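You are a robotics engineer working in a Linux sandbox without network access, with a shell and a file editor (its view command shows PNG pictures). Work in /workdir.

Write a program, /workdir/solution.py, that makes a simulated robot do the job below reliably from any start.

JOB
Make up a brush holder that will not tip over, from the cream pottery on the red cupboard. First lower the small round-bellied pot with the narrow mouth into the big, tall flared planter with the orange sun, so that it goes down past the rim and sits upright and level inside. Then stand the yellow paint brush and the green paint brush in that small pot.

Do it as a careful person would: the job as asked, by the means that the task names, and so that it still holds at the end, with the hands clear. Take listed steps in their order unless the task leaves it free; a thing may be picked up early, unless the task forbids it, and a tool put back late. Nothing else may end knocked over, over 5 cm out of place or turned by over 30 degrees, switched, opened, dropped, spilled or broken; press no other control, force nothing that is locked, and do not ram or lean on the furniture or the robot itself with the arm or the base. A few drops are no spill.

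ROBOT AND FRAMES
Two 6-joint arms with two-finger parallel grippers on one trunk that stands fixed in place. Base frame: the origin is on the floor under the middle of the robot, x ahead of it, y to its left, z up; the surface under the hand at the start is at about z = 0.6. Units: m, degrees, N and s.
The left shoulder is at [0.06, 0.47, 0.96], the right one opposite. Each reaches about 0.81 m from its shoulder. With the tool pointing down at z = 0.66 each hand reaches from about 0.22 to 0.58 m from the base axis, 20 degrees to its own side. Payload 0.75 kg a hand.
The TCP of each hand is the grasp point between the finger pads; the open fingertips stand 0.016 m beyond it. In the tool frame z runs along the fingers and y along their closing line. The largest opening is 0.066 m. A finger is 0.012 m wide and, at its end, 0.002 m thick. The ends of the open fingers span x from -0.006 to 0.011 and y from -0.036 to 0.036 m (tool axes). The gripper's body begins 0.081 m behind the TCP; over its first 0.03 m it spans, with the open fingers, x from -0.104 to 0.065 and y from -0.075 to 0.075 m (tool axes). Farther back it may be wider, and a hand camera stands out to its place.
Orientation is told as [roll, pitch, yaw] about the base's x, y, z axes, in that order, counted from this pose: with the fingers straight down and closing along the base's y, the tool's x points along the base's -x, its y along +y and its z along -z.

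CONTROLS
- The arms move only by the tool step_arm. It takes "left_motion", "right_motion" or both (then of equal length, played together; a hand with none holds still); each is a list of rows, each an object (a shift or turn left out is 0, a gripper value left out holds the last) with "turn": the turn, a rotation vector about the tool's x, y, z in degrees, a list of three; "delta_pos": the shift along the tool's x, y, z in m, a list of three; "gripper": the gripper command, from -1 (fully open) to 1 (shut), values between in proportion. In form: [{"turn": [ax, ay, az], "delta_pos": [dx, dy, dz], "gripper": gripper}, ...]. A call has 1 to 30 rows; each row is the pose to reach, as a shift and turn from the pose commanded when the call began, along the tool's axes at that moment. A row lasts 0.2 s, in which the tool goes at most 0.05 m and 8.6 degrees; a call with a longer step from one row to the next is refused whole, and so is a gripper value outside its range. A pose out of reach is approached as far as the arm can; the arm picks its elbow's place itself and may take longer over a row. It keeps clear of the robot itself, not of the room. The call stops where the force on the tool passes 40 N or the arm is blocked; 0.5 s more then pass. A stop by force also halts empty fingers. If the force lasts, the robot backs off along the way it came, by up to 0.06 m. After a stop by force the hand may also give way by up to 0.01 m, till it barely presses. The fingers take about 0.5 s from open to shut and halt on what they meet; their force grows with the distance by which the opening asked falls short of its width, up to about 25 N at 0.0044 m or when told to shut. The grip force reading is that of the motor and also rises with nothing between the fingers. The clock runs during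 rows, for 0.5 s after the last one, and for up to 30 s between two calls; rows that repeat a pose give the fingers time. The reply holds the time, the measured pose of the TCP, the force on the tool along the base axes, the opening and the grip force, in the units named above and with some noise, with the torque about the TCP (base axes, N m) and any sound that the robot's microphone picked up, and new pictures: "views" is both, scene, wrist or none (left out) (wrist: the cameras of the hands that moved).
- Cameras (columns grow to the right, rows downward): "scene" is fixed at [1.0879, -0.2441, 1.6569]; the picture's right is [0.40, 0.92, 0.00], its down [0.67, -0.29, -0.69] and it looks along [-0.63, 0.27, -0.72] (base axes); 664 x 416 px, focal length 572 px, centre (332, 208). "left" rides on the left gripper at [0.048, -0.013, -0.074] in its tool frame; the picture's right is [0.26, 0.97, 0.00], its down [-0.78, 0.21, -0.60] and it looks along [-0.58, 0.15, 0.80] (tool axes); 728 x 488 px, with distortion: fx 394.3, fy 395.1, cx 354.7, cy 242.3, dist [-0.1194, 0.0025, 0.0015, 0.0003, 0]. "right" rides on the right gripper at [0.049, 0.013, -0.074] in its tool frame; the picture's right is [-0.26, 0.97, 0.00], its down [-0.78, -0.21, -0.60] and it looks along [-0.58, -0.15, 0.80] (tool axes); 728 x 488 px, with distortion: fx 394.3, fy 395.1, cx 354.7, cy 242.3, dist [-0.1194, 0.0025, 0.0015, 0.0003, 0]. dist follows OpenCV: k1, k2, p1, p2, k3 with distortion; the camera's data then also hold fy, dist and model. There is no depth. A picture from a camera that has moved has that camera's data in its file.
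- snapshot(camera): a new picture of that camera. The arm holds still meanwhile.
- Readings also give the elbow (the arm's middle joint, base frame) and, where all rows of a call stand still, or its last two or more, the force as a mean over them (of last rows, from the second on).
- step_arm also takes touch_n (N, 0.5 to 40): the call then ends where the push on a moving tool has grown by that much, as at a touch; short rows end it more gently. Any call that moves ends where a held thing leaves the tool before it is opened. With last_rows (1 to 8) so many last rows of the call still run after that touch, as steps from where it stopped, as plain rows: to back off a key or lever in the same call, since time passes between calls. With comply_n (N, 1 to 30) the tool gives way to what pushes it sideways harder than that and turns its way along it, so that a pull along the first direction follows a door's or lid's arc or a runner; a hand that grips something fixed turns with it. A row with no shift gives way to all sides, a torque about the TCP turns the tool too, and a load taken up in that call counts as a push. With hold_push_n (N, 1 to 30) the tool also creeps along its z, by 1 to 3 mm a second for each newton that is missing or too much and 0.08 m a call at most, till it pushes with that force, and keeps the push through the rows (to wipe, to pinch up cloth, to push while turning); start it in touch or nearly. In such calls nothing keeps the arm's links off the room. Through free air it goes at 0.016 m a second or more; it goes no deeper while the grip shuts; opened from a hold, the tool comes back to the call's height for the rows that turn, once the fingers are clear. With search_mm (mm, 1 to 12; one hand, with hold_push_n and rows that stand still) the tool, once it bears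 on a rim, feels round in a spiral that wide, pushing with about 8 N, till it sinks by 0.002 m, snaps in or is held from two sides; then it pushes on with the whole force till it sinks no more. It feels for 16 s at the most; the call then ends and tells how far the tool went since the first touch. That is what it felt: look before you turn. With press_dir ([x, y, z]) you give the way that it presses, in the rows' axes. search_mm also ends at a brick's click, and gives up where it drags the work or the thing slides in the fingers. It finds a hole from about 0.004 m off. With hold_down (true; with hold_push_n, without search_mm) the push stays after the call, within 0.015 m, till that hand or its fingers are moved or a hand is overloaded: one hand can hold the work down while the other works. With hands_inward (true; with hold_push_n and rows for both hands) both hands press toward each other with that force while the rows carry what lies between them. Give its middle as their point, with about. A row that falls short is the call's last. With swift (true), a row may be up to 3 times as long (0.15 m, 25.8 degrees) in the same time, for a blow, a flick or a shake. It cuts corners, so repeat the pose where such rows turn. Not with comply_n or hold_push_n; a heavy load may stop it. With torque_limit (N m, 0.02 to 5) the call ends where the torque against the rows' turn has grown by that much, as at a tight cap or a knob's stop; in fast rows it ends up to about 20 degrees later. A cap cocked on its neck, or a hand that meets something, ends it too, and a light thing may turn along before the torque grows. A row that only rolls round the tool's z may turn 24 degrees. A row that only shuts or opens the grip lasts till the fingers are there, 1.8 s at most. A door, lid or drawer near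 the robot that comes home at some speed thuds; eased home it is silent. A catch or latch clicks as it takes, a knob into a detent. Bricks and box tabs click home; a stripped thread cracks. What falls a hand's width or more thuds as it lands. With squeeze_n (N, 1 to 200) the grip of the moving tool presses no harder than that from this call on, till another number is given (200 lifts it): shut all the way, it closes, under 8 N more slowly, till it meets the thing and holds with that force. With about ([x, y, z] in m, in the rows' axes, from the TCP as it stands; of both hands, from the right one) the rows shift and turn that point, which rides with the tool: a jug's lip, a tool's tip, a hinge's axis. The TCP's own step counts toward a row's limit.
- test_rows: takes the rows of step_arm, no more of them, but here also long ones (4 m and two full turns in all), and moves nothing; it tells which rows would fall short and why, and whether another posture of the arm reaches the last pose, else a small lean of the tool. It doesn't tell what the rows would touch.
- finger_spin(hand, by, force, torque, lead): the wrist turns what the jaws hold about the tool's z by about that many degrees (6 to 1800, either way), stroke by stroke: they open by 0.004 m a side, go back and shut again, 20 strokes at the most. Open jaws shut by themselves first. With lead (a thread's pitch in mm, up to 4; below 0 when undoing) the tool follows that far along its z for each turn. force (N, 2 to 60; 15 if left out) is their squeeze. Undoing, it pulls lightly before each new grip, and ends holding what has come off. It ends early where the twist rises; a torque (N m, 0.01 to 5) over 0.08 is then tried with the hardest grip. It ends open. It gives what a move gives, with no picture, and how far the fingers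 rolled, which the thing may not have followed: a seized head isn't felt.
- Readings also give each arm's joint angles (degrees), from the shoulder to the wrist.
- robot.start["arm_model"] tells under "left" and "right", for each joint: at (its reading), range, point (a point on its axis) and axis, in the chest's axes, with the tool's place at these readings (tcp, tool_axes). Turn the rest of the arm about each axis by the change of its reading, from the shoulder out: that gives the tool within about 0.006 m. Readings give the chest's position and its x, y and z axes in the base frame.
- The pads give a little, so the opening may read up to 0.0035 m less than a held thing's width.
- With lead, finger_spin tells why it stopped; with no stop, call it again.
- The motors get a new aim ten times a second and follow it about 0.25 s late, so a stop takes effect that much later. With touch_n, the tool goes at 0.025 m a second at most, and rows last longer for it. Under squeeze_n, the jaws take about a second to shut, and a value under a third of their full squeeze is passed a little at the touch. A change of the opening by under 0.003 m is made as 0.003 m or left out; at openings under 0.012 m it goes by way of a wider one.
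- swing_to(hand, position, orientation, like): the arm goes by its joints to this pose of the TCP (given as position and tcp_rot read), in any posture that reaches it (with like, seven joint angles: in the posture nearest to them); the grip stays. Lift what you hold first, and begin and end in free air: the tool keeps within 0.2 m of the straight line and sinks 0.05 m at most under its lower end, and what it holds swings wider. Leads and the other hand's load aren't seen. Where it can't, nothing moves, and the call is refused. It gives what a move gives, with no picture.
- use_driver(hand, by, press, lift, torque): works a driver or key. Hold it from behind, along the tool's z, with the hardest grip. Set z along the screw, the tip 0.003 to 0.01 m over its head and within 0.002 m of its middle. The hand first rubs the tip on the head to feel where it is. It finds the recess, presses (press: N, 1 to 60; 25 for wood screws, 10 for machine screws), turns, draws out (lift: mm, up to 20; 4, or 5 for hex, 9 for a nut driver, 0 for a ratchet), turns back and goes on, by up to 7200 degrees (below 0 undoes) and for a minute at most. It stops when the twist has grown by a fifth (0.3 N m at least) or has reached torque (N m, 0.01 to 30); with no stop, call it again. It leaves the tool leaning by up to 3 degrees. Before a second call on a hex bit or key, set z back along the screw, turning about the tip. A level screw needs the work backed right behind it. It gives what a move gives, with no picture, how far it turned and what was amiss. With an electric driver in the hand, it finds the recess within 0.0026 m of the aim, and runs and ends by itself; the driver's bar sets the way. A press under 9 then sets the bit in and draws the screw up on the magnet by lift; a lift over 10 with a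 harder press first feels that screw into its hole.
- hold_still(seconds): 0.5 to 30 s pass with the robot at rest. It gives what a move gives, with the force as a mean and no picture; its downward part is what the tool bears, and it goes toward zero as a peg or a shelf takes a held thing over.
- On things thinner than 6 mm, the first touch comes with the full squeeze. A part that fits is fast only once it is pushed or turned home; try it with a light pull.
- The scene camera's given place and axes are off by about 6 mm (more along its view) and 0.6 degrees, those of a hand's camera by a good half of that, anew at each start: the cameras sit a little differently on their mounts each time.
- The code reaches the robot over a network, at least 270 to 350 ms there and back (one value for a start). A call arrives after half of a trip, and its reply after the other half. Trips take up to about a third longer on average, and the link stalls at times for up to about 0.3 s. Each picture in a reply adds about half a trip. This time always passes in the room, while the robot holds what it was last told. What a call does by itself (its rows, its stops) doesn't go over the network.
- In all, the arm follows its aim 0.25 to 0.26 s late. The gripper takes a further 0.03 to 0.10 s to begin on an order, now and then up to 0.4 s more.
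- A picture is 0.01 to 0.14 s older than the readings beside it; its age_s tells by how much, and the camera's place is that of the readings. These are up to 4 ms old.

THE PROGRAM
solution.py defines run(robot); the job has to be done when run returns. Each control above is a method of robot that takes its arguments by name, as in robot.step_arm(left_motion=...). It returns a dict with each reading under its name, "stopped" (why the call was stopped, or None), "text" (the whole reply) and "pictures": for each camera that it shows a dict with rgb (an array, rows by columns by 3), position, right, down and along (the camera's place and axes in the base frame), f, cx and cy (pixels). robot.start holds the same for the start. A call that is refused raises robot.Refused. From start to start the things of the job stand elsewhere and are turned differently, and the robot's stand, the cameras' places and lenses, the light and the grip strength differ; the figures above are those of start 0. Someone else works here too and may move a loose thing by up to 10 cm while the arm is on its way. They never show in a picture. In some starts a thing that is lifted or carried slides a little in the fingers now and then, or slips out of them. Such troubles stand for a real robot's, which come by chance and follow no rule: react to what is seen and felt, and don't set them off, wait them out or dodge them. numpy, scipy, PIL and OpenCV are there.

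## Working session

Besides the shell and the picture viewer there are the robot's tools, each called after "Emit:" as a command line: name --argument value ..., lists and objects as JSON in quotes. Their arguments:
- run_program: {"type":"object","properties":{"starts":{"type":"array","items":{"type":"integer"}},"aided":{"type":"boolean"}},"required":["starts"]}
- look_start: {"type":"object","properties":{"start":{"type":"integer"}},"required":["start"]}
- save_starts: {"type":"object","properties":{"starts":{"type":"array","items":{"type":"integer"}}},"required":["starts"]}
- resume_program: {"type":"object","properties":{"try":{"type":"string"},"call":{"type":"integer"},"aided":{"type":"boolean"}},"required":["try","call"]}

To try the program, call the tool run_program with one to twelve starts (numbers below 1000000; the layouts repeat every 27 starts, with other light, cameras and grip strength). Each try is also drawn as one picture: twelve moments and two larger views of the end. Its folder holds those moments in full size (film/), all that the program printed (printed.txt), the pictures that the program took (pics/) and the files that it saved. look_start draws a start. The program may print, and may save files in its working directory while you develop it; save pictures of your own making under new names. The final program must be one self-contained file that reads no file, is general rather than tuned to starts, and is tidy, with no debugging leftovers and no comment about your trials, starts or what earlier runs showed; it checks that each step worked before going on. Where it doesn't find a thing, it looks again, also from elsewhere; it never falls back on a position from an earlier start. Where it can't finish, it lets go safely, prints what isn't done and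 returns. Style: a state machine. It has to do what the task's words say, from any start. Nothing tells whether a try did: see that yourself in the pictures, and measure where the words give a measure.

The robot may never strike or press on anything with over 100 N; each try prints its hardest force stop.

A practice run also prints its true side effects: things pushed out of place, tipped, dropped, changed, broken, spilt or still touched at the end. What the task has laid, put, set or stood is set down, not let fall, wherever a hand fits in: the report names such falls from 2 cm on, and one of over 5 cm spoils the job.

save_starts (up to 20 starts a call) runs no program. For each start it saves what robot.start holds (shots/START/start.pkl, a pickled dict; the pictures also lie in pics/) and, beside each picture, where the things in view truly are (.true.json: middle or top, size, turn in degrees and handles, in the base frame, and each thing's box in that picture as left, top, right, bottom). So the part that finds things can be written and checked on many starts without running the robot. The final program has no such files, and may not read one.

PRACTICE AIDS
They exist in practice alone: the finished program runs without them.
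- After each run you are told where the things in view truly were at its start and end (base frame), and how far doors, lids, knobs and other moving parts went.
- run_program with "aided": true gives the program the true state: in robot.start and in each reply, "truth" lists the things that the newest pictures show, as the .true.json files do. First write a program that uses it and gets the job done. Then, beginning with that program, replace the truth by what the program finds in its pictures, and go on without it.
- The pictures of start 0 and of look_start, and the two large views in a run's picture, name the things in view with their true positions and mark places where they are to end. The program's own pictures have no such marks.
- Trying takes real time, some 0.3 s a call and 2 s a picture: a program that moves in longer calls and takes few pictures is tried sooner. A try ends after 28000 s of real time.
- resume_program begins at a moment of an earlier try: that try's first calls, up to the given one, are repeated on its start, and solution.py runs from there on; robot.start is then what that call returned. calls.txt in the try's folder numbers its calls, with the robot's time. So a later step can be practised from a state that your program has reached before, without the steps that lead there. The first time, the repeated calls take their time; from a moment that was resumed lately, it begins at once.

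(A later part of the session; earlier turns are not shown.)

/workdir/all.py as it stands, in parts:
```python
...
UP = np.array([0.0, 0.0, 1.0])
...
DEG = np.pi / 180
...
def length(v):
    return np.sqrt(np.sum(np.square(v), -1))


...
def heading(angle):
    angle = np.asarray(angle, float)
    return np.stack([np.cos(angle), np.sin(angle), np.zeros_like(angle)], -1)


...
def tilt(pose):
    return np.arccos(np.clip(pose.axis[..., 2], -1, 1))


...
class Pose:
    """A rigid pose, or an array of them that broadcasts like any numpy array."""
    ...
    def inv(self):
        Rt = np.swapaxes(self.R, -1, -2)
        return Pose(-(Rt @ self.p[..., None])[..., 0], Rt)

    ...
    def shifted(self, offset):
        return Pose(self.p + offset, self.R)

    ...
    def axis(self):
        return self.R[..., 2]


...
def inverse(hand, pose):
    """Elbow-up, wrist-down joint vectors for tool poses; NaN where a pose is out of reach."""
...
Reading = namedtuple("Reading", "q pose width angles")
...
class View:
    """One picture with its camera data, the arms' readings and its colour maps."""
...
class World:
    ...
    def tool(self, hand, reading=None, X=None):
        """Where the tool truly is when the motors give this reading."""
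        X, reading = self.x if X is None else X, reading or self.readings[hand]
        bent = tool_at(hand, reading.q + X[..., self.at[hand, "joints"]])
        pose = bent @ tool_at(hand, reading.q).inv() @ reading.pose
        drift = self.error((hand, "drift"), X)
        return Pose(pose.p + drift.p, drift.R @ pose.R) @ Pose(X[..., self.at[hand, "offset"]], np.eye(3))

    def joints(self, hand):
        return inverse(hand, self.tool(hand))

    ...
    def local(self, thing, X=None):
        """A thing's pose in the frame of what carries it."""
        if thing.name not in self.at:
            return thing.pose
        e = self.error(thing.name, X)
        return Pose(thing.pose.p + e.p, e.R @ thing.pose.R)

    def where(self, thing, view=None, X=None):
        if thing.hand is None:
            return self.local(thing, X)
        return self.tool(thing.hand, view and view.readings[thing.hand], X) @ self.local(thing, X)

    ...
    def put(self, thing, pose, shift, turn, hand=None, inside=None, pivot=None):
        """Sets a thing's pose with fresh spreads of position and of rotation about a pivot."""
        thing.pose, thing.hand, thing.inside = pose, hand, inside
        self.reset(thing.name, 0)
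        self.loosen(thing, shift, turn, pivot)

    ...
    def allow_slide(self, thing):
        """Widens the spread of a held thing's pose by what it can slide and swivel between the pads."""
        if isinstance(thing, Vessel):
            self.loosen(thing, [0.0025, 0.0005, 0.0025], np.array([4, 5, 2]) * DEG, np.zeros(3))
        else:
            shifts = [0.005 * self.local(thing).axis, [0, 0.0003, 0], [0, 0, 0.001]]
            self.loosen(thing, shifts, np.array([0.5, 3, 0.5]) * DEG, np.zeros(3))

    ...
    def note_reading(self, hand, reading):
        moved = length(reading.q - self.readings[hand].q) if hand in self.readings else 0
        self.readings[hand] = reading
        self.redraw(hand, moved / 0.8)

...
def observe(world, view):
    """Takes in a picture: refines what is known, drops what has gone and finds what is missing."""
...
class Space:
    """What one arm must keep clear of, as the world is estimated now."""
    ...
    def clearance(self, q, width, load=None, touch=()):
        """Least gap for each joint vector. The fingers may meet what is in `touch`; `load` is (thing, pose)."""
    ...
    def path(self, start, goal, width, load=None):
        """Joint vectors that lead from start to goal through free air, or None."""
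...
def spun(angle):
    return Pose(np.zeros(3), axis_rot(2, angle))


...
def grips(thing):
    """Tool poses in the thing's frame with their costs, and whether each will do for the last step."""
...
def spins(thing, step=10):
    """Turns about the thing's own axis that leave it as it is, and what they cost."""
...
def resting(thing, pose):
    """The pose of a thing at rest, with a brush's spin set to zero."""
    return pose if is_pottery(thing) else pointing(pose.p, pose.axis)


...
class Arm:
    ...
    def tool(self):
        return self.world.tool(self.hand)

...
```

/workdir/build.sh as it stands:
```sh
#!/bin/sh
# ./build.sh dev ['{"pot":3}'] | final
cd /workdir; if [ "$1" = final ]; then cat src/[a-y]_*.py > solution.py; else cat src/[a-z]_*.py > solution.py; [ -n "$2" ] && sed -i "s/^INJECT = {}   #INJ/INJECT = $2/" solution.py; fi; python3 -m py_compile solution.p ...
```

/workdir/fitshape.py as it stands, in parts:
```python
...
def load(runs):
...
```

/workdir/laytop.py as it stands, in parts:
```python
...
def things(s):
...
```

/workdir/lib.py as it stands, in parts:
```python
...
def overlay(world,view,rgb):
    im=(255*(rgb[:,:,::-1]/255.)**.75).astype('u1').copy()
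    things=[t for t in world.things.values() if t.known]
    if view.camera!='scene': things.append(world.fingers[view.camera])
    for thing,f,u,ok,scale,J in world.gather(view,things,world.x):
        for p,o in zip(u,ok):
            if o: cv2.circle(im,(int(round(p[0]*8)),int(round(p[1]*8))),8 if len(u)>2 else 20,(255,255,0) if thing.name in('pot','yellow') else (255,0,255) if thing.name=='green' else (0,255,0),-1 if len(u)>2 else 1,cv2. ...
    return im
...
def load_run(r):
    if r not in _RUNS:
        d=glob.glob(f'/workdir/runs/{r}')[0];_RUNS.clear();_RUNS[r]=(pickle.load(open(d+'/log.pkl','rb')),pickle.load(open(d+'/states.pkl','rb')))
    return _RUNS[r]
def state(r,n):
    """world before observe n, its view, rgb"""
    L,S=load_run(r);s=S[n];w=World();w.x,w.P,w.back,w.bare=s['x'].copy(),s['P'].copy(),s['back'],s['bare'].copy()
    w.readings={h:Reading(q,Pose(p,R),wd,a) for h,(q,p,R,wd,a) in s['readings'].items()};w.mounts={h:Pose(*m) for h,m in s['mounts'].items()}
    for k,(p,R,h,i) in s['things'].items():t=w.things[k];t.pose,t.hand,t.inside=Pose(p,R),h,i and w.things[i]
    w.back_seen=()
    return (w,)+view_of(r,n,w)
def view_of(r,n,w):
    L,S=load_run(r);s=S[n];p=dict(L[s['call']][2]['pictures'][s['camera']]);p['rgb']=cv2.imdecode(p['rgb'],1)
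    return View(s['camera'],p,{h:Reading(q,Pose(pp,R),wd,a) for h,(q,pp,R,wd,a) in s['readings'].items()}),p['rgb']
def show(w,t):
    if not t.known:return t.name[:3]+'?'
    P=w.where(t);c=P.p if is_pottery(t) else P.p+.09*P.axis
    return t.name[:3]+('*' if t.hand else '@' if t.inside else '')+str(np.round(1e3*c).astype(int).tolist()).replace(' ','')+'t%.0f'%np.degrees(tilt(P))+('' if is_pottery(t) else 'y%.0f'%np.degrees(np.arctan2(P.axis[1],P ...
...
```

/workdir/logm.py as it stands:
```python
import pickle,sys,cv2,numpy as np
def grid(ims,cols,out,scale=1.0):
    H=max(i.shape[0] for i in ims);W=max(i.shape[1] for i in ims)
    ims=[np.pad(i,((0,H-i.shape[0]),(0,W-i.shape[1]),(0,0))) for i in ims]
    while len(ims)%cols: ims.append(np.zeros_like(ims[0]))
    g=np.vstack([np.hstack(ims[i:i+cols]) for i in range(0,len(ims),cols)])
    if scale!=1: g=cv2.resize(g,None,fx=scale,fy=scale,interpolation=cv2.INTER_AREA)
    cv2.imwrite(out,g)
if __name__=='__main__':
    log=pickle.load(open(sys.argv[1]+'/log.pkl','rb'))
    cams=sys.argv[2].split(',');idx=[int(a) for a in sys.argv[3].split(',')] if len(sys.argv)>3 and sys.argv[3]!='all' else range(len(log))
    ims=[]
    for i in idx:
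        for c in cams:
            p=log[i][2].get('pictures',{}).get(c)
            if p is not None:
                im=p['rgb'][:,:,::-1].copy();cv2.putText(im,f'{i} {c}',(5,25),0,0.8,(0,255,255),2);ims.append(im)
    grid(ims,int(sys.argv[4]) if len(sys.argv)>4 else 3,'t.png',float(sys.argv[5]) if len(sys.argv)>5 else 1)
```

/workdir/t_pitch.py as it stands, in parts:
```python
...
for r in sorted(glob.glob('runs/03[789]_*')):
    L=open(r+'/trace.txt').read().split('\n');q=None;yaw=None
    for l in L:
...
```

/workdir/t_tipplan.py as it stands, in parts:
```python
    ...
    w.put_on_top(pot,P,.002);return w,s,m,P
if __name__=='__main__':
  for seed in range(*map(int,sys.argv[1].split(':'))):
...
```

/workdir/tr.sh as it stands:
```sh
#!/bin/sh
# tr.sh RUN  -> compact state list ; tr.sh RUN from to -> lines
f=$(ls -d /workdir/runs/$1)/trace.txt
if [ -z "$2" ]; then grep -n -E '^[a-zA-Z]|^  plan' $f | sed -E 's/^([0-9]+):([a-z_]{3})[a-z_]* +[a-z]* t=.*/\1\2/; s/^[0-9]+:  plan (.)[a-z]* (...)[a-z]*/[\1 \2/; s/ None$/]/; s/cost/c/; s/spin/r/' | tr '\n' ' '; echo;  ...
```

```bash
cd /workdir && ./build.sh dev >/dev/null; cat runs/046_start621/pics/061_right.json; echo; ./tr.sh 047_start621 66 106 200; cat src/d_world.py
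```

```text
{"position": [0.3052, 0.0943, 0.9281], "right": [0.9743, 0.1551, 0.1634], "down": [0.222, -0.7845, -0.5792], "along": [0.0384, 0.6005, -0.7987], "f": 394.3, "cx": 354.7, "cy": 242.3, "fy": 395.1, "dist": [-0.1194, 0.0025, 0.0015, 0.0003, 0], "model": "radial", "age_s": 0.051}
decide pot t=78 w 66.0 66.0
look_again yellow t=78 w 66.0 66.0
 c33 l err [-1.8 1.2 -0.3] 0.2deg q [-30 -30 24 1 84 8] F [9.4 -6.2 6. ] w66.0 
 c34 r err [-1.1 -3.6 -6.5] 0.7deg q [51 39 0 39 51 68] F [-8.6 -13.2 5.9] w66.0 
 v22 s pot@[347,179,607]t3 pla[345,185,600] yel[271,-9,604]t90y-37 gre[531,216,604]t90y-57 pot17/43 pla16/54 yel18/18 gre18/18
 v23 r pot@[347,180,607]t2 pla[345,184,600] yel[271,-10,604]t90y-37 gre[531,215,604]t90y-57 pot12/12 pla30/30 yel18/18
 TRUE br[277,-13,604]t0y-36 br[540,215,604]t0y-57 pla[351,182,656]t0y-136 pot[354,181,648]t0y8
decide yellow t=89 w 66.0 66.0
 plan right yellow s141 p25 spin0 cost0.7 None
approach yellow t=89 w 66.0 66.0
 c36 r err [-0.7 0.1 -1.5] 0.5deg q [49 58 -13 33 53 -116] F [-10.9 -11.6 7.5] w32.0 
 v24 s pot@[347,180,607]t3 pla[345,184,600] yel[271,-10,604]t90y-37 gre[531,215,604]t90y-57 pot9/42 pla10/54 yel18/18 gre18/18
 v25 r pot@[347,180,607]t3 pla[345,184,600] yel[271,-10,604]t90y-37 gre[531,216,604]t90y-57 pla1/92 yel18/18
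 TRUE br[277,-13,604]t0y-36 br[540,215,604]t0y-57 pla[351,182,656]t0y-136 pot[354,181,648]t0y8
grasp yellow t=97 w 66.0 32.0
 c38 r err [-0.5 -1.9 -1. ] 0.3deg q [49 64 -16 35 50 -119] F [-11.4 -12.7 10.4] w32.0 
 c39 r err [0.3 -0.1 0.9] 0.2deg q [49 66 -18 35 49 -119] F [-11.8 -14.6 13.6] w32.4 
 v26 r pot@[347,180,607]t3 pla[345,184,600] yel[271,-10,604]t90y-37 gre[531,216,604]t90y-57 pla0/39 yel18/18
 TRUE br[277,-13,604]t0y-36 br[540,215,604]t0y-57 pla[351,182,656]t0y-136 pot[354,181,648]t0y8
lift yellow t=106 w 66.0 6.9
 c42 r err [-0.3 0.3 -4.3] 0.4deg q [49 61 -15 34 51 -117] F [10.8 12.6 -13.2] w6.9 
 v27 s pot@[347,180,607]t2 pla[345,184,600] yel*[270,-8,641]t91y-37 gre[531,216,604]t90y-57 pot15/42 pla14/54 yel12/18 gre18/18
 v28 r pot@[347,180,607]t2 pla[345,184,600] yel*[269,-6,639]t89y-38 gre[531,216,604]t90y-57 pla0/57 yel13/18
 TRUE br[277,-11,641]t0y-37 br[540,215,604]t0y-57 pla[351,182,656]t0y-136 pot[354,181,648]t0y8
carry yellow t=109 w 66.0 6.9
 c45 r legs4 err [-0.1 -1.9 -3.6] 0.8deg q [60 46 -12 101 31 38] F [9.9 18. -9.3] w6.9 
 v29 s pot@[347,180,607]t3 pla[345,184,600] yel*[314,168,823]t22y-167 gre[531,216,604]t90y-57 pot32/42 pla32/54 yel0/18 gre18/18
 v30 r pot@[347,180,607]t2 pla[345,184,600] yel*[314,164,826]t22y-175 gre[531,216,604]t90y-57 pot22/48 pla22/133 yel11/18 gre0/18
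 TRUE br[318,165,828]t88y-170 br[540,215,604]t0y-57 pla[351,182,656]t0y-136 pot[354,181,648]t0y8
 c47 r err [-0.5 -0.6 0. ] 0.4deg q [59 47 -12 105 35 33] F [-9.8 -15.6 6.3] w6.9 
lower yellow t=126 w 66.0 6.9
 c48 r err [0.3 -0.2 0.5] 0.1deg q [59 52 -13 111 36 26] F [-9.8 -14.2 6.5] w6.9 
 v31 s pot@[347,180,607]t2 pla[345,184,600] yel*[318,172,791]t23y-164 gre[531,215,604]t90y-57 pot10/42 pla34/54 yel4/18 gre18/18
 v32 r pot@[346,180,607]t2 pla[345,184,600] yel*[319,164,795]t23y177 gre[531,215,604]t90y-57 pot18/48 pla21/140 yel10/18 gre0/18
 TRUE br[322,172,792]t92y-161 br[540,215,604]t0y-57 pla[351,182,656]t0y-136 pot[354,181,648]t0y8
 c50 r err [-0.7 1.8 1. ] 0.2deg q [57 69 -24 119 46 15] F [-10.8 -15.6 12.7] w6.9 
 v33 s pot@[346,180,607]t2 pla[345,184,600] yel*[320,174,703]t22y-165 gre[531,215,604]t90y-57 pot11/41 pla19/54 yel0/10 gre18/18
 v34 r pot@[347,180,607]t2 pla[345,185,600] yel*[318,171,702]t23y-172 gre[531,216,604]t90y-57 pot13/48 pla30/140 yel7/13 gre7/7
 TRUE br[323,182,702]t98y-145 br[540,215,604]t0y-57 pla[351,182,656]t0y-136 pot[354,181,648]t0y8
release yellow t=133 w 66.0 6.9
 c53 r err [-0.1 1.2 -0.6] 0.4deg q [53 62 -9 121 53 8] F [11.2 16.1 -15.1] w32.0 


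# ---------------------------------------------------------------- the estimate of the world

def top_points(step, z=TOP):
    """A grid over all of the level that the top can take up, as rows by columns by 3."""
    x, y = np.meshgrid(np.arange(0.05, 0.85, step), np.arange(-0.8, 0.8, step), indexing="ij")
    return np.stack([x, y, np.full_like(x, z)], -1)


CELLS = top_points(0.01)
DRIFT = np.r_[[0.0013] * 3, [0.3 * DEG] * 3]   # part of a tool's error that changes with the posture


class World:
    """Kalman filter over the errors of the cameras and arms and over the poses of the things."""

    def __init__(self):
        self.things = make_things()
        self.fingers = {hand: Fingers(hand) for hand in HANDS}
        self.readings, self.mounts = {}, {}
        self.back = None               # the top's back edge: its normal and its distance
        self.back_seen = None          # how well a picture showed it, that picture, and two sight lines to it
        self.upset = False             # whether something may have fallen since it was last looked at
        self.lost_at = None            # where the planter stood when it was last lost from sight
        self.bare = np.zeros(CELLS.shape[:2], bool)
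        self.random = np.random.default_rng(0)
        spreads = {"scene": np.r_[0.003, 0.003, 0.010, [0.4 * DEG] * 3]}
        for hand in HANDS:
            spreads[hand, "joints"] = np.array([1, 0.7, 1, 1.5, 2.5, 4]) * DEG
            spreads[hand, "mount"] = np.r_[0.0025, 0.0025, 0.005, [0.3 * DEG] * 3]
            spreads[hand, "offset"] = np.full(3, 0.002)
            spreads[hand, "drift"] = DRIFT
        for name in self.things:
            spreads[name] = np.zeros(6)
            spreads[name, "waves"] = np.full(8 if isinstance(self.things[name], Vessel) else 0, 0.7)
        ends = np.cumsum([len(s) for s in spreads.values()])
        self.at = {key: slice(end - len(s), end) for (key, s), end in zip(spreads.items(), ends)}
        self.P = np.diag(np.concatenate(list(spreads.values())) ** 2)
        self.x = np.zeros(len(self.P))
        self.x[self.at["scene"]][2] = 0.006

    # poses for the estimate, or for a batch of states X

    def error(self, key, X=None):
        e = (self.x if X is None else X)[..., self.at[key]]
        return Pose(e[..., :3], rot(e[..., 3:]))

    def tool(self, hand, reading=None, X=None):
        """Where the tool truly is when the motors give this reading."""
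        X, reading = self.x if X is None else X, reading or self.readings[hand]
        bent = tool_at(hand, reading.q + X[..., self.at[hand, "joints"]])
        pose = bent @ tool_at(hand, reading.q).inv() @ reading.pose
        drift = self.error((hand, "drift"), X)
        return Pose(pose.p + drift.p, drift.R @ pose.R) @ Pose(X[..., self.at[hand, "offset"]], np.eye(3))

    def joints(self, hand):
        return inverse(hand, self.tool(hand))

    def motor_joints(self, hand, q):
        """What the motors have to read for the arm to stand at the true joint vectors q."""
        pose = tool_at(hand, q) @ Pose(-self.x[self.at[hand, "offset"]], np.eye(3))
        drift = self.error((hand, "drift"))
        exact = inverse(hand, Pose(pose.p - drift.p, drift.R.T @ pose.R))
        return np.where(np.abs(exact - q).max(-1, keepdims=True) < 0.3, exact, q) - self.x[self.at[hand, "joints"]]

    def camera(self, view, X=None):
        if view.camera == "scene":
            return view.given @ self.error("scene", X)
        reading = view.readings[view.camera]
        mount = self.mounts.setdefault(view.camera, reading.pose.inv() @ view.given)
        return self.tool(view.camera, reading, X) @ mount @ self.error((view.camera, "mount"), X)

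    def local(self, thing, X=None):
        """A thing's pose in the frame of what carries it."""
        if thing.name not in self.at:
            return thing.pose
        e = self.error(thing.name, X)
        return Pose(thing.pose.p + e.p, e.R @ thing.pose.R)

    def where(self, thing, view=None, X=None):
        if thing.hand is None:
            return self.local(thing, X)
        return self.tool(thing.hand, view and view.readings[thing.hand], X) @ self.local(thing, X)

    def middle(self, thing):
        pose = self.where(thing)
        return pose.p + pose.axis * thing.height / 2

    def waves(self, thing, X=None):
        return (self.x if X is None else X)[..., self.at.get((thing.name, "waves"), slice(0))]

    def is_bare(self, points):
        """Whether some picture has shown the bare top under these points."""
        i, j = (np.round((points[..., k] - CELLS[0, 0, k]) / 0.01).astype(int) for k in (0, 1))
        return self.bare[np.clip(i, 0, len(self.bare) - 1), np.clip(j, 0, self.bare.shape[1] - 1)]

    def inset(self, points):
        """How far points are inside the top's front and back edges."""
        depth = self.back[1] - points @ self.back[0]
        return np.minimum(depth, TOP_DEPTH - depth)

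    def beyond_lost(self, points):
        """How far points are from all that the planter and its contents may take up while it is lost."""
        planter = self.things["planter"]
        if planter.known or self.lost_at is None:
            return 1
        offset = points - self.lost_at
        return corner_gap(length(offset[..., :2]) - planter.radius - 0.08, offset[..., 2] - Brush.LENGTH)

    def vessels(self):
        return [t for t in self.things.values() if t.known and isinstance(t, Vessel)]

    def contents(self, vessel):
        return [t for t in self.things.values() if t.inside and vessel in (t.inside, t.inside.inside)]

    # changes of the world

    def reset(self, key, covariance):
        block = self.at[key]
        self.x[block], self.P[block], self.P[:, block] = 0, 0, 0
        self.P[block, block] = covariance

    def put(self, thing, pose, shift, turn, hand=None, inside=None, pivot=None):
        """Sets a thing's pose with fresh spreads of position and of rotation about a pivot."""
        thing.pose, thing.hand, thing.inside = pose, hand, inside
        self.reset(thing.name, 0)
        self.loosen(thing, shift, turn, pivot)

    def loosen(self, thing, shift, turn=(0, 0, 0), pivot=None):
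        """Widens the spread of a pose; `shift` and `turn` are spreads by axis or rows of directions."""
        shift, turn = (np.diag(a) if np.ndim(a) == 1 else np.array(a) for a in (shift, turn))
        arm = np.zeros(3) if pivot is None else self.local(thing).p - pivot
        modes = np.block([[shift, 0 * shift], [np.cross(turn, arm), turn]])
        self.P[self.at[thing.name], self.at[thing.name]] += modes.T @ modes

    def put_on_top(self, thing, pose, spread):
        self.forget(thing)
        middle = pose.p + pose.axis * thing.height / 2
        if isinstance(thing, Brush):
            pose = lying(middle, bearing(pose.axis))
            self.put(thing, pose, [spread, spread, 0.0003], [0, 0, 10 * spread], pivot=np.r_[middle[:2], pose.p[2]])
        elif is_tipped(pose):
            turns = [25 * spread * UP, 3 * DEG * pose.R[:, 1], 0 * UP]
            self.put(thing, pose, [spread, spread, 0.001], turns, pivot=middle)
        else:
            self.put(thing, Pose(np.r_[pose.p[:2], TOP], np.eye(3)), [spread, spread, 0], [0, 0, 0])

    def put_inside(self, thing, pose, vessel):
        """Sets the pose of the pot in the planter, or of a brush that stands in or leans on a vessel."""
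        if isinstance(thing, Vessel):
            self.put(thing, pose, [0.003] * 3, np.array([4, 4, 2]) * DEG, None, vessel, pose.p + 0.04 * pose.axis)
        else:
            self.put(thing, pose, [0.004, 0.004, 0.001], np.full(3, 3 * DEG), None, vessel, pose.p + 0.08 * pose.axis)

    def allow_slide(self, thing):
        """Widens the spread of a held thing's pose by what it can slide and swivel between the pads."""
        if isinstance(thing, Vessel):
            self.loosen(thing, [0.0025, 0.0005, 0.0025], np.array([4, 5, 2]) * DEG, np.zeros(3))
        else:
            shifts = [0.005 * self.local(thing).axis, [0, 0.0003, 0], [0, 0, 0.001]]
            self.loosen(thing, shifts, np.array([0.5, 3, 0.5]) * DEG, np.zeros(3))

    def forget(self, thing):
        thing.pose = thing.hand = thing.inside = None
        self.reset((thing.name, "waves"), np.eye(len(self.waves(thing))) / 2)

    def note_reading(self, hand, reading):
        moved = length(reading.q - self.readings[hand].q) if hand in self.readings else 0
        self.readings[hand] = reading
        self.redraw(hand, moved / 0.8)

    def redraw(self, hand, amount):
        """Lets the posture-bound part of a tool's error fade and be renewed."""
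        block, keep = self.at[hand, "drift"], np.exp(-amount)
        self.x[block] *= keep
        self.P[block] *= keep
        self.P[:, block] *= keep
        self.P[block, block] += (1 - keep ** 2) * np.diag(DRIFT ** 2)

    # what a picture can show

    def hidden(self, points, eye, view=None, but=None, margin=0.003):
        """Whether the beam, the shelf or a vessel lies between the eye and points in the base frame."""
        def level(z):
            t = (z - points[:, 2]) / (eye[2] - points[:, 2] + 1e-9)
            return points + t[:, None] * (eye - points), (t > 0) & (t < 1)

        covered = np.zeros(len(points), bool)
        for z in BEAM_Z:
            p, between = level(z)
            covered |= between & (p[:, 0] < BEAM_FRONT + margin) & (np.abs(p[:, 1]) < BEAM_SIDE)
        if self.back:
            p, between = level(SHELF_Z[1])
            covered |= between & (p @ self.back[0] > self.back[1] - 0.01)
        for vessel in self.vessels():
            if vessel is not but:
                into = self.where(vessel, view).inv()
                covered |= vessel.hides(into.apply(points), into.apply(eye[None])[0], margin)
        return covered

    def visible(self, view, thing, points, X=None):
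        """Pixel positions of a thing's points, which of them are in plain view, and pixels per metre."""
        camera, points = self.camera(view, X), self.where(thing, view, X).apply(points)
        ahead = camera.inv().apply(points)
        u = view.pixels(ahead)
        ok = view.shows(u) & (ahead[:, 2] > 0.03)
        if not isinstance(thing, Fingers):
            ok &= ~self.hidden(points, camera.p, view, but=thing)
        return u, ok, view.f[0] / np.maximum(ahead[:, 2:], 0.03)

    def evidence(self, view, thing):
        """How many of a thing's probe points show its colour, show the bare top, and could be seen."""
        seen = self.camera(view).inv() @ self.where(thing, view)
        if seen.p[2] < 0.02 and isinstance(thing, Vessel):
            return 0, 0, 0
        probes = thing.probes(view, seen, self.waves(thing))
        u, ok, _ = self.visible(view, thing, probes)
        colour = thing.colour(view, u)
        counts = colour, ramp(view.at("bare", u, 1.2), 0.8, 0.95), 1 - view.at("dark", u) * (1 - colour)
        return tuple(float(c[ok].sum()) / len(probes) for c in counts)

    # the filter's update

    def project(self, view, thing, feature, X):
        points = feature.points
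        if feature.bend is not None:
            points = points + np.einsum("nik,...k->...ni", feature.bend, self.waves(thing, X))
        return view.pixels((self.camera(view, X).inv() @ self.where(thing, view, X)).apply(points))

    def gather(self, view, things, x):
        """The features that this state puts in the picture, with their pixels and Jacobians."""
        found, X = [], x + 1e-6 * np.eye(len(x))
        for thing in things:
            seen, waves = self.camera(view, x).inv() @ self.where(thing, view, x), self.waves(thing, x)
            if seen.p[2] < 0.02 and isinstance(thing, Vessel):
                continue
            for feature in thing.features(view, seen, waves):
                points = feature.points if feature.bend is None else feature.points + feature.bend @ waves
                u, ok, scale = self.visible(view, thing, points, x)
                if ok.any():
                    J = ((self.project(view, thing, feature, X) - u) * feature.normal).sum(-1).T / 1e-6
                    found.append((thing, feature, u, ok, scale, J))
        return found

    def align(self, view, things, root):
        """A first guess by random search, for pictures that may lie many pixels off the estimate."""
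        x, modes = self.x, root.T
        for blur in (5, 3, 2):
            found = self.gather(view, things, x)
            if not found:
                break
            X = x + self.random.standard_normal((700, len(modes))) @ modes
            score = np.zeros(len(X))
            for thing, feature, _, ok, scale, _ in found:
                at = view.across(self.project(view, thing, feature, X), feature.normal, blur)
                score += feature.rough(at, scale[:, 0] / blur)[:, ok].sum(1)
            best = X[np.argsort(-score)[:25]]
            x = best[:8].mean(0)
            modes = np.vstack([(best - x) / 6, 0.2 * root.T])
        return x

    def update(self, view, things):
        """Fits the estimate to a picture; returns how many points of each thing matched, and of how many."""
        values, vectors = np.linalg.eigh(self.P)
        root = vectors * np.sqrt(np.maximum(values, 0))
        x, spread, matched = self.x, root, {}
        doubt = [length(J[ok] @ root) for _, _, _, ok, _, J in self.gather(view, things, x)]
        if not doubt:
            return matched
        if np.percentile(np.concatenate(doubt), 70) > 4:
            x = self.align(view, things, root)
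        for span in (14, 9, 6, 4, 3):
            rows = []
            for thing, feature, u, ok, scale, J in self.gather(view, things, x):
                reach = np.minimum(3 + 3 * length(J @ root), np.clip(3 * length(J @ spread), span, 25))
                steps = np.arange(-np.ceil(reach[ok].max()) - 1, reach[ok].max() + 2, 0.5)
                normal = feature.normal[:, None]
                score = feature.respond(view.across(u[:, None] + steps[:, None] * normal, normal), scale)
                offset, good = best_step(score, steps, reach)
                good &= ok
                noise = np.hypot(0.5, (0.0002 if isinstance(thing, Fingers) else 0.0005) * scale[good, 0])
                if len(ok) == 2:
                    noise = 2.5 * noise
                rows.append((thing, ok.sum(), J[good], offset[good], noise, np.maximum(2 * noise, reach[good] / 4)))
            if not sum(len(row[3]) for row in rows):
                return matched
            J, offset, noise, soft = (np.concatenate([row[k] for row in rows]) for k in range(2, 6))
            shared = np.concatenate([np.full(len(row[3]), max(1, len(row[3]) / 10)) for row in rows])
            A, target, residual = J @ root, offset + J @ (x - self.x), offset
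            for k in (2, 1, 1, 1):
                weight = 1 / (shared * noise ** 2 * (1 + (residual / (k * soft)) ** 2) ** 2)
                information = np.eye(len(x)) + A.T @ (A * weight[:, None])
                z = np.linalg.solve(information, A.T @ (weight * target))
                residual = target - A @ z
            x, spread = self.x + root @ z, root @ np.linalg.cholesky(np.linalg.inv(information))
        self.x, self.P = x, spread @ spread.T
        fits = np.split(np.abs(residual) < 2 * noise + 0.5, np.cumsum([len(row[3]) for row in rows]))
        for (thing, count, *_), fit in zip(rows, fits):
            matched[thing.name] = matched.get(thing.name, 0) + np.array([fit.sum(), count])
        return matched


def is_tipped(pose):
    return tilt(pose) > 45 * DEG


def fallen(middle, angle, lean):
    """Poses of the pot at rest on the top, by its middle and the heading and lean of its axis."""
    R = axis_rot(2, angle) @ axis_rot(1, lean)
    return Pose(middle[..., :2] @ np.eye(2, 3) + (TOP + POT_MIDDLE) * UP - POT_MIDDLE * R[..., 2], R)


def pointing(foot, axis):
    """Poses of a brush by its handle's end and its axis; x points down as far as it can."""
    return Pose(foot, axis_rot(2, bearing(axis)) @ axis_rot(1, np.arccos(np.clip(axis[..., 2], -1, 1))))


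def lying(middle, angle):
    """Poses of a brush that lies on the top, by its middle and the heading of its bristles."""
    axis = heading(angle)
    return pointing(middle * [1, 1, 0] + (TOP + Brush.RADIUS) * UP - axis * Brush.LENGTH / 2, axis)
```

```bash
cd /workdir && sed -n '/^class Brush/,/^class Fingers/p' src/c_things.py; sed -n '/^def observe/,/^def [a-z_]*(.*):$/p' src/e_find.py | head -60
```

```text
class Brush(Thing):
    """A paint brush; its z axis runs from the handle's end to the bristles."""

    LENGTH, HANDLE, FERRULE, RADIUS = 0.18, 0.129, 0.155, 0.004
    STATIONS = np.linspace(0.008, 0.122, 16)
    height = LENGTH

    def __str__(self):
        return f"the {self.name} brush"

    def thickness(self, s):
        return np.interp(s, [0, 0.10, self.HANDLE], [0.0023, 0.0042, 0.0038])

    def spheres(self):
        return np.linspace(0.003, self.LENGTH - 0.003, 16)[:, None] * UP, np.full(16, self.RADIUS)

    def gap(self, local):
        along = local[..., 2] - np.clip(local[..., 2], 0, self.LENGTH)
        return np.sqrt(local[..., 0] ** 2 + local[..., 1] ** 2 + along ** 2) - self.RADIUS

    def features(self, view, seen, waves):
        tint = "paint" if self.on_top else self.name

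        def across(at, scale):
            half = self.thickness(self.STATIONS)[:, None] * scale
            core = np.mean([at(tint, k * half) for k in np.linspace(-1, 1, 7)], 0)
            return 3 * (core - np.maximum(at(tint, -1.3 * half - 2), at(tint, 1.3 * half + 2)))

        def ends(at, scale):
            beyond = np.maximum(at("dark", 2 + 0.002 * scale), at("dark", 2 + 0.005 * scale))
            fall = at(tint, -1.5) - at(tint, 1.5)
            return 3 * fall * ramp(at(tint, -1.5) - 1.5 * at(tint, 3 + 0.004 * scale), 0, 0.1) * (1 - beyond)

        def rough_handle(at, scale):
            aside = 2 + 0.006 * scale
            ridge = 2 * at(self.name, 0) - at(self.name, -aside) - at(self.name, aside)
            return ridge / np.minimum(0.003 * scale, 1)

        def rough_ends(at, _):
            return 6 * (at(self.name, -1.5) - at(self.name, 1.5))

        def tangents(points):
            return unit(view.pixels(seen.apply(points + 0.001 * UP)) - view.pixels(seen.apply(points)))

        line, tips = self.STATIONS[:, None] * UP, np.array([0, self.HANDLE])[:, None] * UP
        return [Feature(line, None, tangents(line)[:, ::-1] * [1, -1], across, rough_handle),
                Feature(tips, None, tangents(tips) * [[-1], [1]], ends, rough_ends)]

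    def probes(self, view, seen, waves):
        return np.r_[self.STATIONS, np.linspace(0.138, 0.162, 5)][:, None] * UP

    def colour(self, view, u):
        return ramp(view.at("paint", u), 0.2, 0.35)


class Fingers(Thing):
def observe(world, view):
    """Takes in a picture: refines what is known, drops what has gone and finds what is missing."""
    things, pot, planter = world.things.values(), world.things["pot"], world.things["planter"]
    if view.camera != "scene":
        fingers = world.fingers[view.camera]
        world.redraw(view.camera, 0.1)
        if view.readings[view.camera].width > 0.02:
            world.update(view, [fingers])
        fingers.blot_out(view, world.camera(view).inv() @ world.where(fingers, view))
    blot_out_arms(world, view)
    if world.back_seen is None:
        find_back(world, view)
    if world.back_seen:
        world.back = back_edge(world.camera(world.back_seen[1]), world.back_seen[2])
    before, doubtful, fresh = (world.x.copy(), world.P.copy()), [], {}

    def fit():
        world.x, world.P = before[0].copy(), before[1].copy()
        for thing in doubtful:
            world.loosen(thing, [0.005, 0.005, 0])
        for thing, (pose, vessel) in fresh.items():
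            world.forget(thing)
            if vessel:
                world.put_inside(thing, pose, vessel)
            else:
                world.put_on_top(thing, pose, 0.01)
        return world.update(view, [t for t in things if t.known])

    def adopt(poses, vessel=None):
        poses = {thing: (pose, vessel) for thing, pose in poses.items() if pose is not None}
        fresh.update(poses)
        return fit() if poses else matched

    matched = fit()
    gone = [t for t in things if t.known and t.on_top and has_gone(world, view, t)]
    if gone == [planter]:
        doubtful += gone + world.contents(planter)
        matched = fit()
        gone = [planter] if has_gone(world, view, planter) else []
    if planter in gone:
        world.lost_at = world.where(planter).p
    if gone:
        for thing in gone + [t for vessel in gone for t in world.contents(vessel)]:
            world.forget(thing)
        matched = fit()
    if world.back is not None:
        matched = adopt(find_vessels(world, view, [t for t in things if isinstance(t, Vessel) and not t.known]))
        if planter.known and not pot.known:
            matched = adopt({pot: find_nested(world, view)}, planter)
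        matched = adopt({t: find_lying(world, view, t) for t in things if isinstance(t, Brush) and not t.known})
    view.fitted, view.matched = world.camera(view), matched
    world.bare &= all(thing.known for thing in gone)
    ahead = view.fitted.inv().apply(CELLS)
    if view.camera == "scene" or view.matches() > 40:
        world.bare |= (view.at("bare", view.pixels(ahead), 2) > 0.95) & (ahead[..., 2] > 0.05)
```

```bash
cd /workdir && cat > t_621.py <<'EOF'
from lib import *
from PIL import Image
import os
D='runs/046_start621/pics/'
def pic(n,c):
    p=json.load(open(D+f'{n:03d}_{c}.json'));p['rgb']=np.array(Image.open(D+f'{n:03d}_{c}.png').convert('RGB'));return p
def setup(seed=0):
    w,_,_=state('047_start621',22);w.random=np.random.default_rng(seed);return w
def step(w,n,width,cams=('scene','right'),out=None):
    p=pic(n,'right');u,_,v=np.linalg.svd(np.stack([p['right'],p['down'],p['along']],1));T=Pose(p['position'],u@v)@w.mounts['right'].inv()
    w.note_reading('right',Reading(inverse('right',T),T,width,None));t=w.things['yellow']
    if t.hand:w.allow_slide(t)
    for c in cams:
        p=pic(n,c);v=View(c,p,w.readings);observe(w,v)
        if out is not None:
            out.append(overlay(w,v,p['rgb']));L=w.local(t)
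            print(n,c[0],*[show(w,w.things[k]) for k in('pot','planter','yellow')],v.matched.get('yellow'),'local axis',L.axis.round(2),'foot',np.round(1e3*w.where(t).p))
def replay(w,out=None):
    t=w.things['yellow']
    step(w,42,.066,out=out);step(w,45,.032,out=out);step(w,48,.032,('right',),out)
    G=grips(t)[0];A=spins(t)[0];c=resting(t,w.where(t))@spun(A)[None]@G[:,None];T=w.tool('right')
    d=length(c.p-T.p)/.01+length(c.R-T.R).sum(-1)/.2;g,s=np.unravel_index(d.argmin(),d.shape)
    if out is not None:print('grip',g,np.degrees(A[s]),d.min())
    w.put(t,G[g].inv().shifted((T.inv()@c[g,s]).p*[1,0,1]),[.001]*3,np.array([1,4,1])*DEG,'right',pivot=np.zeros(3))
    for n in(52,56,59,61):step(w,n,.0069,out=out)
if __name__=='__main__':
    w=setup();out=[];replay(w,out)
    cv2.imwrite('t.png',np.vstack([np.hstack([cv2.resize(o,(480,322)) for o in out[6::2]]),np.hstack([cv2.resize(o[80:301,190:520],(480,322)) for o in out[5::2]])]))
    t=w.things['yellow'];print('clear',Space(w,'right').clearance(w.joints('right'),.007,(t,w.local(t))))
EOF
python3 t_621.py
```

```text
42 s pot@[347,179,607]t3 pla[345,185,600]t0 yel[271,-9,604]t90y-37 [18 18] local axis [ 0.8 -0.6  0. ] foot [199.  45. 604.]
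42 r pot@[347,179,607]t3 pla[346,184,600]t0 yel[271,-10,604]t90y-37 [18 18] local axis [ 0.8 -0.6  0. ] foot [199.  44. 604.]
45 s pot@[347,179,607]t4 pla[346,185,600]t0 yel[271,-9,604]t90y-37 [18 18] local axis [ 0.8 -0.6  0. ] foot [199.  44. 604.]
45 r pot@[347,179,607]t4 pla[346,185,600]t0 yel[271,-10,604]t90y-37 [18 18] local axis [ 0.8 -0.6  0. ] foot [199.  44. 604.]
48 r pot@[347,179,607]t4 pla[346,184,600]t0 yel[271,-10,604]t90y-37 [18 18] local axis [ 0.8 -0.6  0. ] foot [199.  44. 604.]
grip 92 0.0 0.31049476057730707
52 s pot@[346,178,607]t4 pla[346,184,600]t0 yel*[271,-11,642]t91y-37 [13 18] local axis [ 0.91 -0.01 -0.4 ] foot [200.  43. 644.]
52 r pot@[346,178,607]t4 pla[346,184,600]t0 yel*[271,-10,641]t91y-38 [12 18] local axis [ 0.91  0.   -0.41] foot [200.  45. 642.]
56 s pot@[346,178,607]t4 pla[346,184,600]t0 yel*[313,173,827]t22y-167 [ 0 18] local axis [ 0.91  0.   -0.41] foot [345. 180. 744.]
56 r pot@[346,178,607]t4 pla[345,184,600]t0 yel*[313,165,829]t22y175 [ 9 18] local axis [ 0.95  0.03 -0.31] foot [346. 162. 745.]
59 s pot@[346,178,607]t4 pla[345,184,600]t0 yel*[317,171,793]t23y-167 [ 3 18] local axis [ 0.95  0.01 -0.32] foot [351. 178. 710.]
59 r pot@[345,178,607]t4 pla[345,184,600]t0 yel*[317,163,795]t24y175 [ 8 18] local axis [ 0.98  0.01 -0.2 ] foot [353. 160. 713.]
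61 s pot@[345,178,607]t4 pla[345,184,600]t0 yel*[318,162,813]t24y175 [ 2 18] local axis [ 0.98 -0.   -0.21] foot [355. 159. 731.]
61 r pot@[345,178,607]t4 pla[345,184,600]t0 yel*[318,160,813]t25y170 [ 5 18] local axis [ 0.99 -0.   -0.17] foot [355. 153. 732.]
clear 0.03670407152175903
```

View /workdir/t.png

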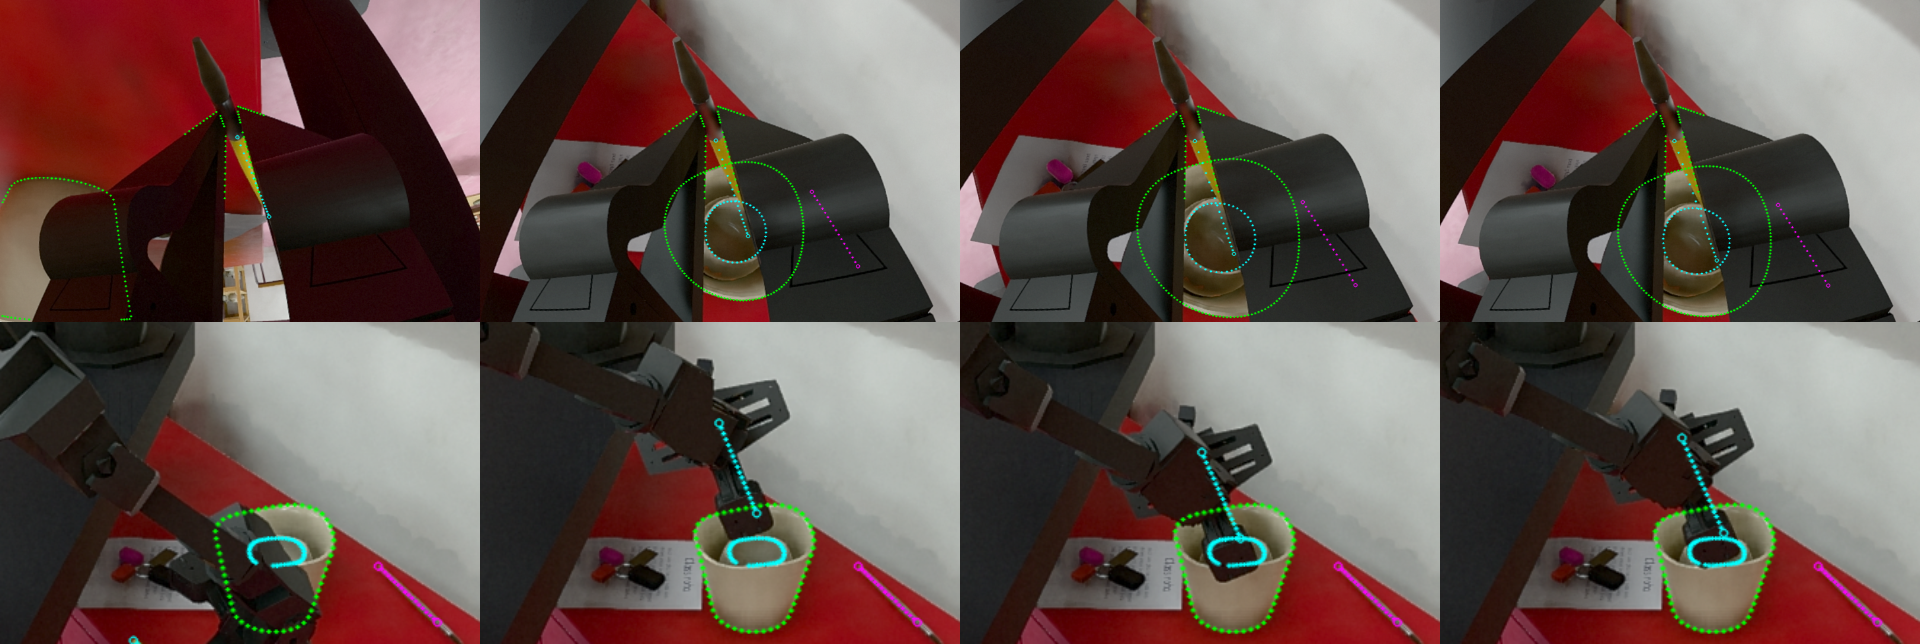

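```bash
cd /workdir; sed -n '/^class Fingers/,$p' src/c_things.py; sed -n '/^def blot_out_arms/,/^def observe/p' src/e_find.py; ls runs | awk -F_ '{print $1}' | uniq -c | tr '\n' ' '; grep -l TRUE runs/*/trace.txt | tr '\n' ' ' | sed 's/runs\///g; s/\/trace.txt//g'
```

```text
class Fingers(Thing):
    """A hand's own fingers, whose edges tell how its camera sits on the mount."""

    CORNERS = np.array([[13.7, 15.6, -14], [7.6, 0.4, 18], [-2.1, 0, 16.8], [-12.9, 2.9, -14]]) / 1000
    SIDES = (np.linspace(0.35, 0.95, 10), np.linspace(0.25, 0.75, 5), np.linspace(0.08, 0.95, 12))

    def __init__(self, hand):
        super().__init__(hand + " fingers")
        self.hand, self.pose = hand, Pose(np.zeros(3), np.eye(3))

    def corners(self, view, side):
        return (self.CORNERS + [0, view.readings[self.hand].width / 2, 0]) * [1, side, 1]

    def blot_out(self, view, seen):
        """Marks the fingers in their own camera's picture, where they may mirror the red top."""
        for side in (-1, 1):
            u = view.pixels(seen.apply(self.corners(view, side)))
            u[[0, 3]] += 8 * (u[[0, 3]] - u[[1, 2]])
            for name in ("red", "bare", "ground"):
                cv2.fillPoly(view.maps[name], [np.round(u).astype("i4")], 0)

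    def features(self, view, seen, waves):
        def edge(at, _):
            return np.minimum((at("shade", 1.5) - at("shade", -1.5)) / 3, 1.5) * (at("shade", -2) < 8)

        def rough(at, _):
            return np.clip(at("shade", 1.5) - at("shade", -1.5), -2, 3) / 3

        points, normals = [], []
        for side in (-1, 1):
            corners = self.corners(view, side)
            for a, b, t in zip(corners, corners[1:], self.SIDES):
                points.append(a + t[:, None] * (b - a))
                along = unit(view.pixels(seen.apply(points[-1] + 0.01 * (b - a))) - view.pixels(seen.apply(points[-1])))
                normals.append(along[:, ::-1] * [-side, side])
        return [Feature(np.vstack(points), None, np.vstack(normals), edge, rough)]


def make_things():
    things = [
        Vessel("pot", 79.6, [30.1, 33.7, 38.3, 42.6, 45.9, 47.3, 47.2, 45.1, 41.9, 39.8, 39.0],
               [-2.8, -2.2, 1.6, 0.5, -0.6, 1.9, -0.9, 0.3], [-2.2, -0.2, -0.3, 2.8, 2.2, 0.8, -0.2, 0.1],
               [-0.6, -0.2, -0.6, 0.5, -1.4, 1.4, 0.2, -0.2]),
        Vessel("planter", 109.6, [50.0, 50.9, 53.0, 54.9, 57.5, 60.4, 63.3, 66.2, 68.5, 69.6, 71.1],
               [1.2, 0.2, 0.0, -0.4, 0.5, 0.2, 0.1, 0.1], [-0.7, 0.6, 3.0, 0.0, -0.9, -2.6, -0.8, 0.3],
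               [1.4, -0.5, 1.8, -0.2, -3.0, -2.0, 0.4, -0.2]),
        Vessel("bowl", 67.9, [33.6, 37.1, 41.6, 46.6, 52.5, 57.9, 61.4, 63.6, 64.9, 65.0, 65.1],
               [-2.8, 3.0, -2.3, 0.9, -0.4, 1.4, 1.5, 0.3], [-3.2, -0.6, 2.1, 2.9, 2.1, 0.2, -0.6, 0.1],
               [0.1, 0.3, -0.7, 0.2, -1.5, -1.3, 0.4, 0.0]),
        Vessel("cup", 65.7, [31.9, 32.1, 32.7, 33.9, 35.3, 37.1, 38.8, 40.6, 41.9, 43.2, 43.4],
               [-3.9, -0.1, 2.1, -1.0, -0.9, 0.0, 0.1, -0.3], [-5.4, 0.6, 2.3, -3.3, 1.4, 1.1, -2.1, -0.6],
               [-1.2, 0.2, -1.6, -0.5, -1.6, 0.2, 1.2, 0.3]),
        Brush("yellow"), Brush("green")]
    return {thing.name: thing for thing in things}
def blot_out_arms(world, view):
    """Keeps the arms, which may mirror the red top, from being taken for bare top."""
    into = world.camera(view).inv()
    for hand, reading in view.readings.items():
        centres, radii = arm_spheres(hand, reading.q + world.x[world.at[hand, "joints"]], reading.width + 0.018)
        ahead = into.apply(centres)
        drawn = (ahead[:, 2] > radii) & (np.arange(len(radii)) >= FINGER_SPHERES // 2)
        for u, size in zip(view.pixels(ahead[drawn]), 1.2 * view.f[0] * radii[drawn] / ahead[drawn, 2]):
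            cv2.circle(view.maps["bare"], (round(u[0]), round(u[1])), round(size), 0, -1)


def observe(world, view):
      1 003       3 004       1 005       1 006       1 007       1 008       4 009      10 010      12 011       6 012       4 013       4 014       6 015      12 016       4 023       4 024      12 025      12 026       1 027       1 028       1 029      12 030      12 031      12 032      12 033       1 034       1 035       1 036       4 037       4 038       4 039       4 040      10 041       1 042       2 043      12 044       8 045      12 046       3 047       1 048 012_start27 012_start28 012_start29 012_start30 012_start31 012_start32 013_start27 013_start28 013_start30 013_start32 014_start27 014_start32 014_start33 014_start34 015_start28 015_start29 015_start30 015_start31 015_start35 015_start36 023_start40 023_start51 023_start52 023_start53 024_start48 024_start54 024_start55 024_start56 047_start612 047_start614 047_start621 
```

```bash
cd /workdir && cat > t_held.py <<'EOF'
"""replays the held-brush episodes of aided runs with the present estimator; prints axis/foot errors against the truth"""
from lib import *
import os
def true_brush(o,est):
    tr=o.get('truth') or [];tr=tr.get('things',[]) if isinstance(tr,dict) else tr
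    b=[t for t in tr if t['name']=='paint brush' and 'foot_top_z' in t]
    if not b:return None
    c=est.p+.09*est.axis;t=min(b,key=lambda t:length(np.array(t['centre'])-c))
    if length(np.array(t['centre'])-c)>.04:return None
    h=t['foot_top_z'][1]-t['foot_top_z'][0];L=np.linspace(0,np.pi/2,181);lean=L[np.abs(.18*np.cos(L)+(.008-.0045*np.cos(L)**.3)*np.sin(L)-h)[10:].argmin()+10]
    ax=np.sin(lean)*heading(np.radians(t['yaw']))+np.cos(lean)*UP*np.sign(est.axis[2])
    return np.array(t['centre']),ax
def episodes(r):
    L,S=load_run(r);eps=[];last=None
    for n,s in enumerate(S):
        h=next((k for k,v in s['things'].items() if v[2] and k in('yellow','green')),None)
        key=h and (h,s['things'][h][0].tobytes())
        if h and key!=last:eps.append((h,[]))
        if h:eps[-1][1].append(n)
        last=key
    return eps
def replay(r,name,ns,out=None):
    L,S=load_run(r);w,_,_=state(r,ns[0]);t=w.things[name];rows=[]
    for n in ns:
        s=S[n]
        for h,(q,p,R,wd,a) in s['readings'].items():w.note_reading(h,Reading(q,Pose(p,R),wd,a))
        if n!=ns[0] and s['call']!=S[n-1]['call']:w.allow_slide(t)
        v,rgb=view_of(r,n,w);observe(w,v)
        if v.camera=='scene':continue
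        P=w.where(t);T=true_brush(L[s['call']][2],P);tool=w.tool(t.hand)
        if out is not None:out.append(overlay(w,v,rgb))
        pe=np.degrees(np.arctan2(-w.local(t).axis[2],abs(w.local(t).axis[0])))
        if T is None:rows.append((n,pe,np.nan,np.nan,np.nan));continue
        la=tool.R.T@T[1];pt=np.degrees(np.arctan2(-la[2],abs(la[0])))
        rows.append((n,pe,pt,1e3*(T[0]-P.p-.09*P.axis)@P.axis,np.degrees(tilt(P))))
    return rows
if __name__=='__main__':
    E=[]
    for pat in sys.argv[1:]:
      for d in sorted(glob.glob('runs/'+pat)):
        r=d[5:]
        if not os.path.exists(d+'/states.pkl') or 'TRUE' not in open(d+'/trace.txt').read():continue
        for name,ns in episodes(r):
            try:rows=replay(r,name,ns)
            except Exception as e:print(r,name,'ERR',repr(e)[:60]);continue
            up=[x for x in rows if x[4]<50]
            if not up:continue
            E+=[(x[1]-x[2],x[3]) for x in up]
            print(r,name[:3],ns[0],' '.join('%.0f/%.0f(%.0f)'%x[1:4] for x in rows),'<<<' if max(abs(x[1]-x[2]) for x in up)>6 else '',flush=True)
    E=np.array(E);print(len(E),'pitch err mean %.1f rms %.1f p90 %.1f max %.1f'%(E[:,0].mean(),np.sqrt((E[:,0]**2).mean()),np.percentile(abs(E[:,0]),90),abs(E[:,0]).max()),'slide mean %.1f sd %.1f'%(E[:,1].mean(),E[:,1].std()))
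EOF
time python3 t_held.py '047*' '024*' '023*' '015*' 2>&1 | cut -c1-170
```

```text
047_start612 yel 35 15/15(-0) 15/17(7) 15/17(6) 14/17(5) 
047_start612 gre 59 4/4(3) 5/6(4) 5/6(4) 6/6(4) 
047_start614 yel 43 25/26(-3) 29/31(6) 29/31(7) 29/31(8) 
047_start614 gre 58 5/4(4) 19/16(4) 18/20(5) 18/20(5) 18/19(6) 
047_start621 yel 27 26/26(10) 23/25(1) 20/25(-3) 16/24(-2) <<<
047_start621 gre 52 26/25(6) 27/25(5) 29/25(10) 29/26(8) 
024_start48 yel 53 16/15(-3) 15/18(7) 14/17(7) 13/17(6) 
024_start48 gre 79 5/4(8) 5/6(8) 5/6(8) 4/7(7) 
024_start54 yel 36 24/23(1) 21/25(3) 20/25(1) 17/23(2) 
024_start54 gre 75 26/26(2) 25/21(6) 25/23(8) 25/22(10) 25/34(12) 26/26(13) 
024_start55 yel 38 9/9(25) 11/13(8) 11/12(5) 12/12(7) 
024_start55 gre 84 24/23(-2) 26/24(4) 25/24(4) 25/25(4) 
024_start56 yel 34 6/8(9) 7/10(11) 7/9(11) 7/9(11) 
024_start56 gre 60 27/26(-5) 26/28(4) 26/27(4) 26/28(5) 
023_start40 yel 26 16/16(3) 18/19(4) 17/17(5) 17/17(5) 
023_start40 yel 38 25/24(5) 24/26(3) 25/26(3) 27/28(5) 27/27(4) 
023_start40 yel 66 34/35(5) 35/34(4) 35/35(6) 35/34(6) 
023_start40 gre 81 16/16(-5) 16/17(4) 16/17(5) 15/17(5) 
023_start53 yel 65 -4/-4(2) -4/-2(5) -3/-3(6) -5/-3(5) 
023_start53 gre 90 -2/4(2) 5/5(6) 5/7(5) 5/7(5) 6/8(4) 
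59 pitch err mean -1.2 rms 2.4 p90 3.9 max 7.7 slide mean 5.3 sd 2.6
real	0m31.547s
user	1m0.566s
sys	0m0.998s
```

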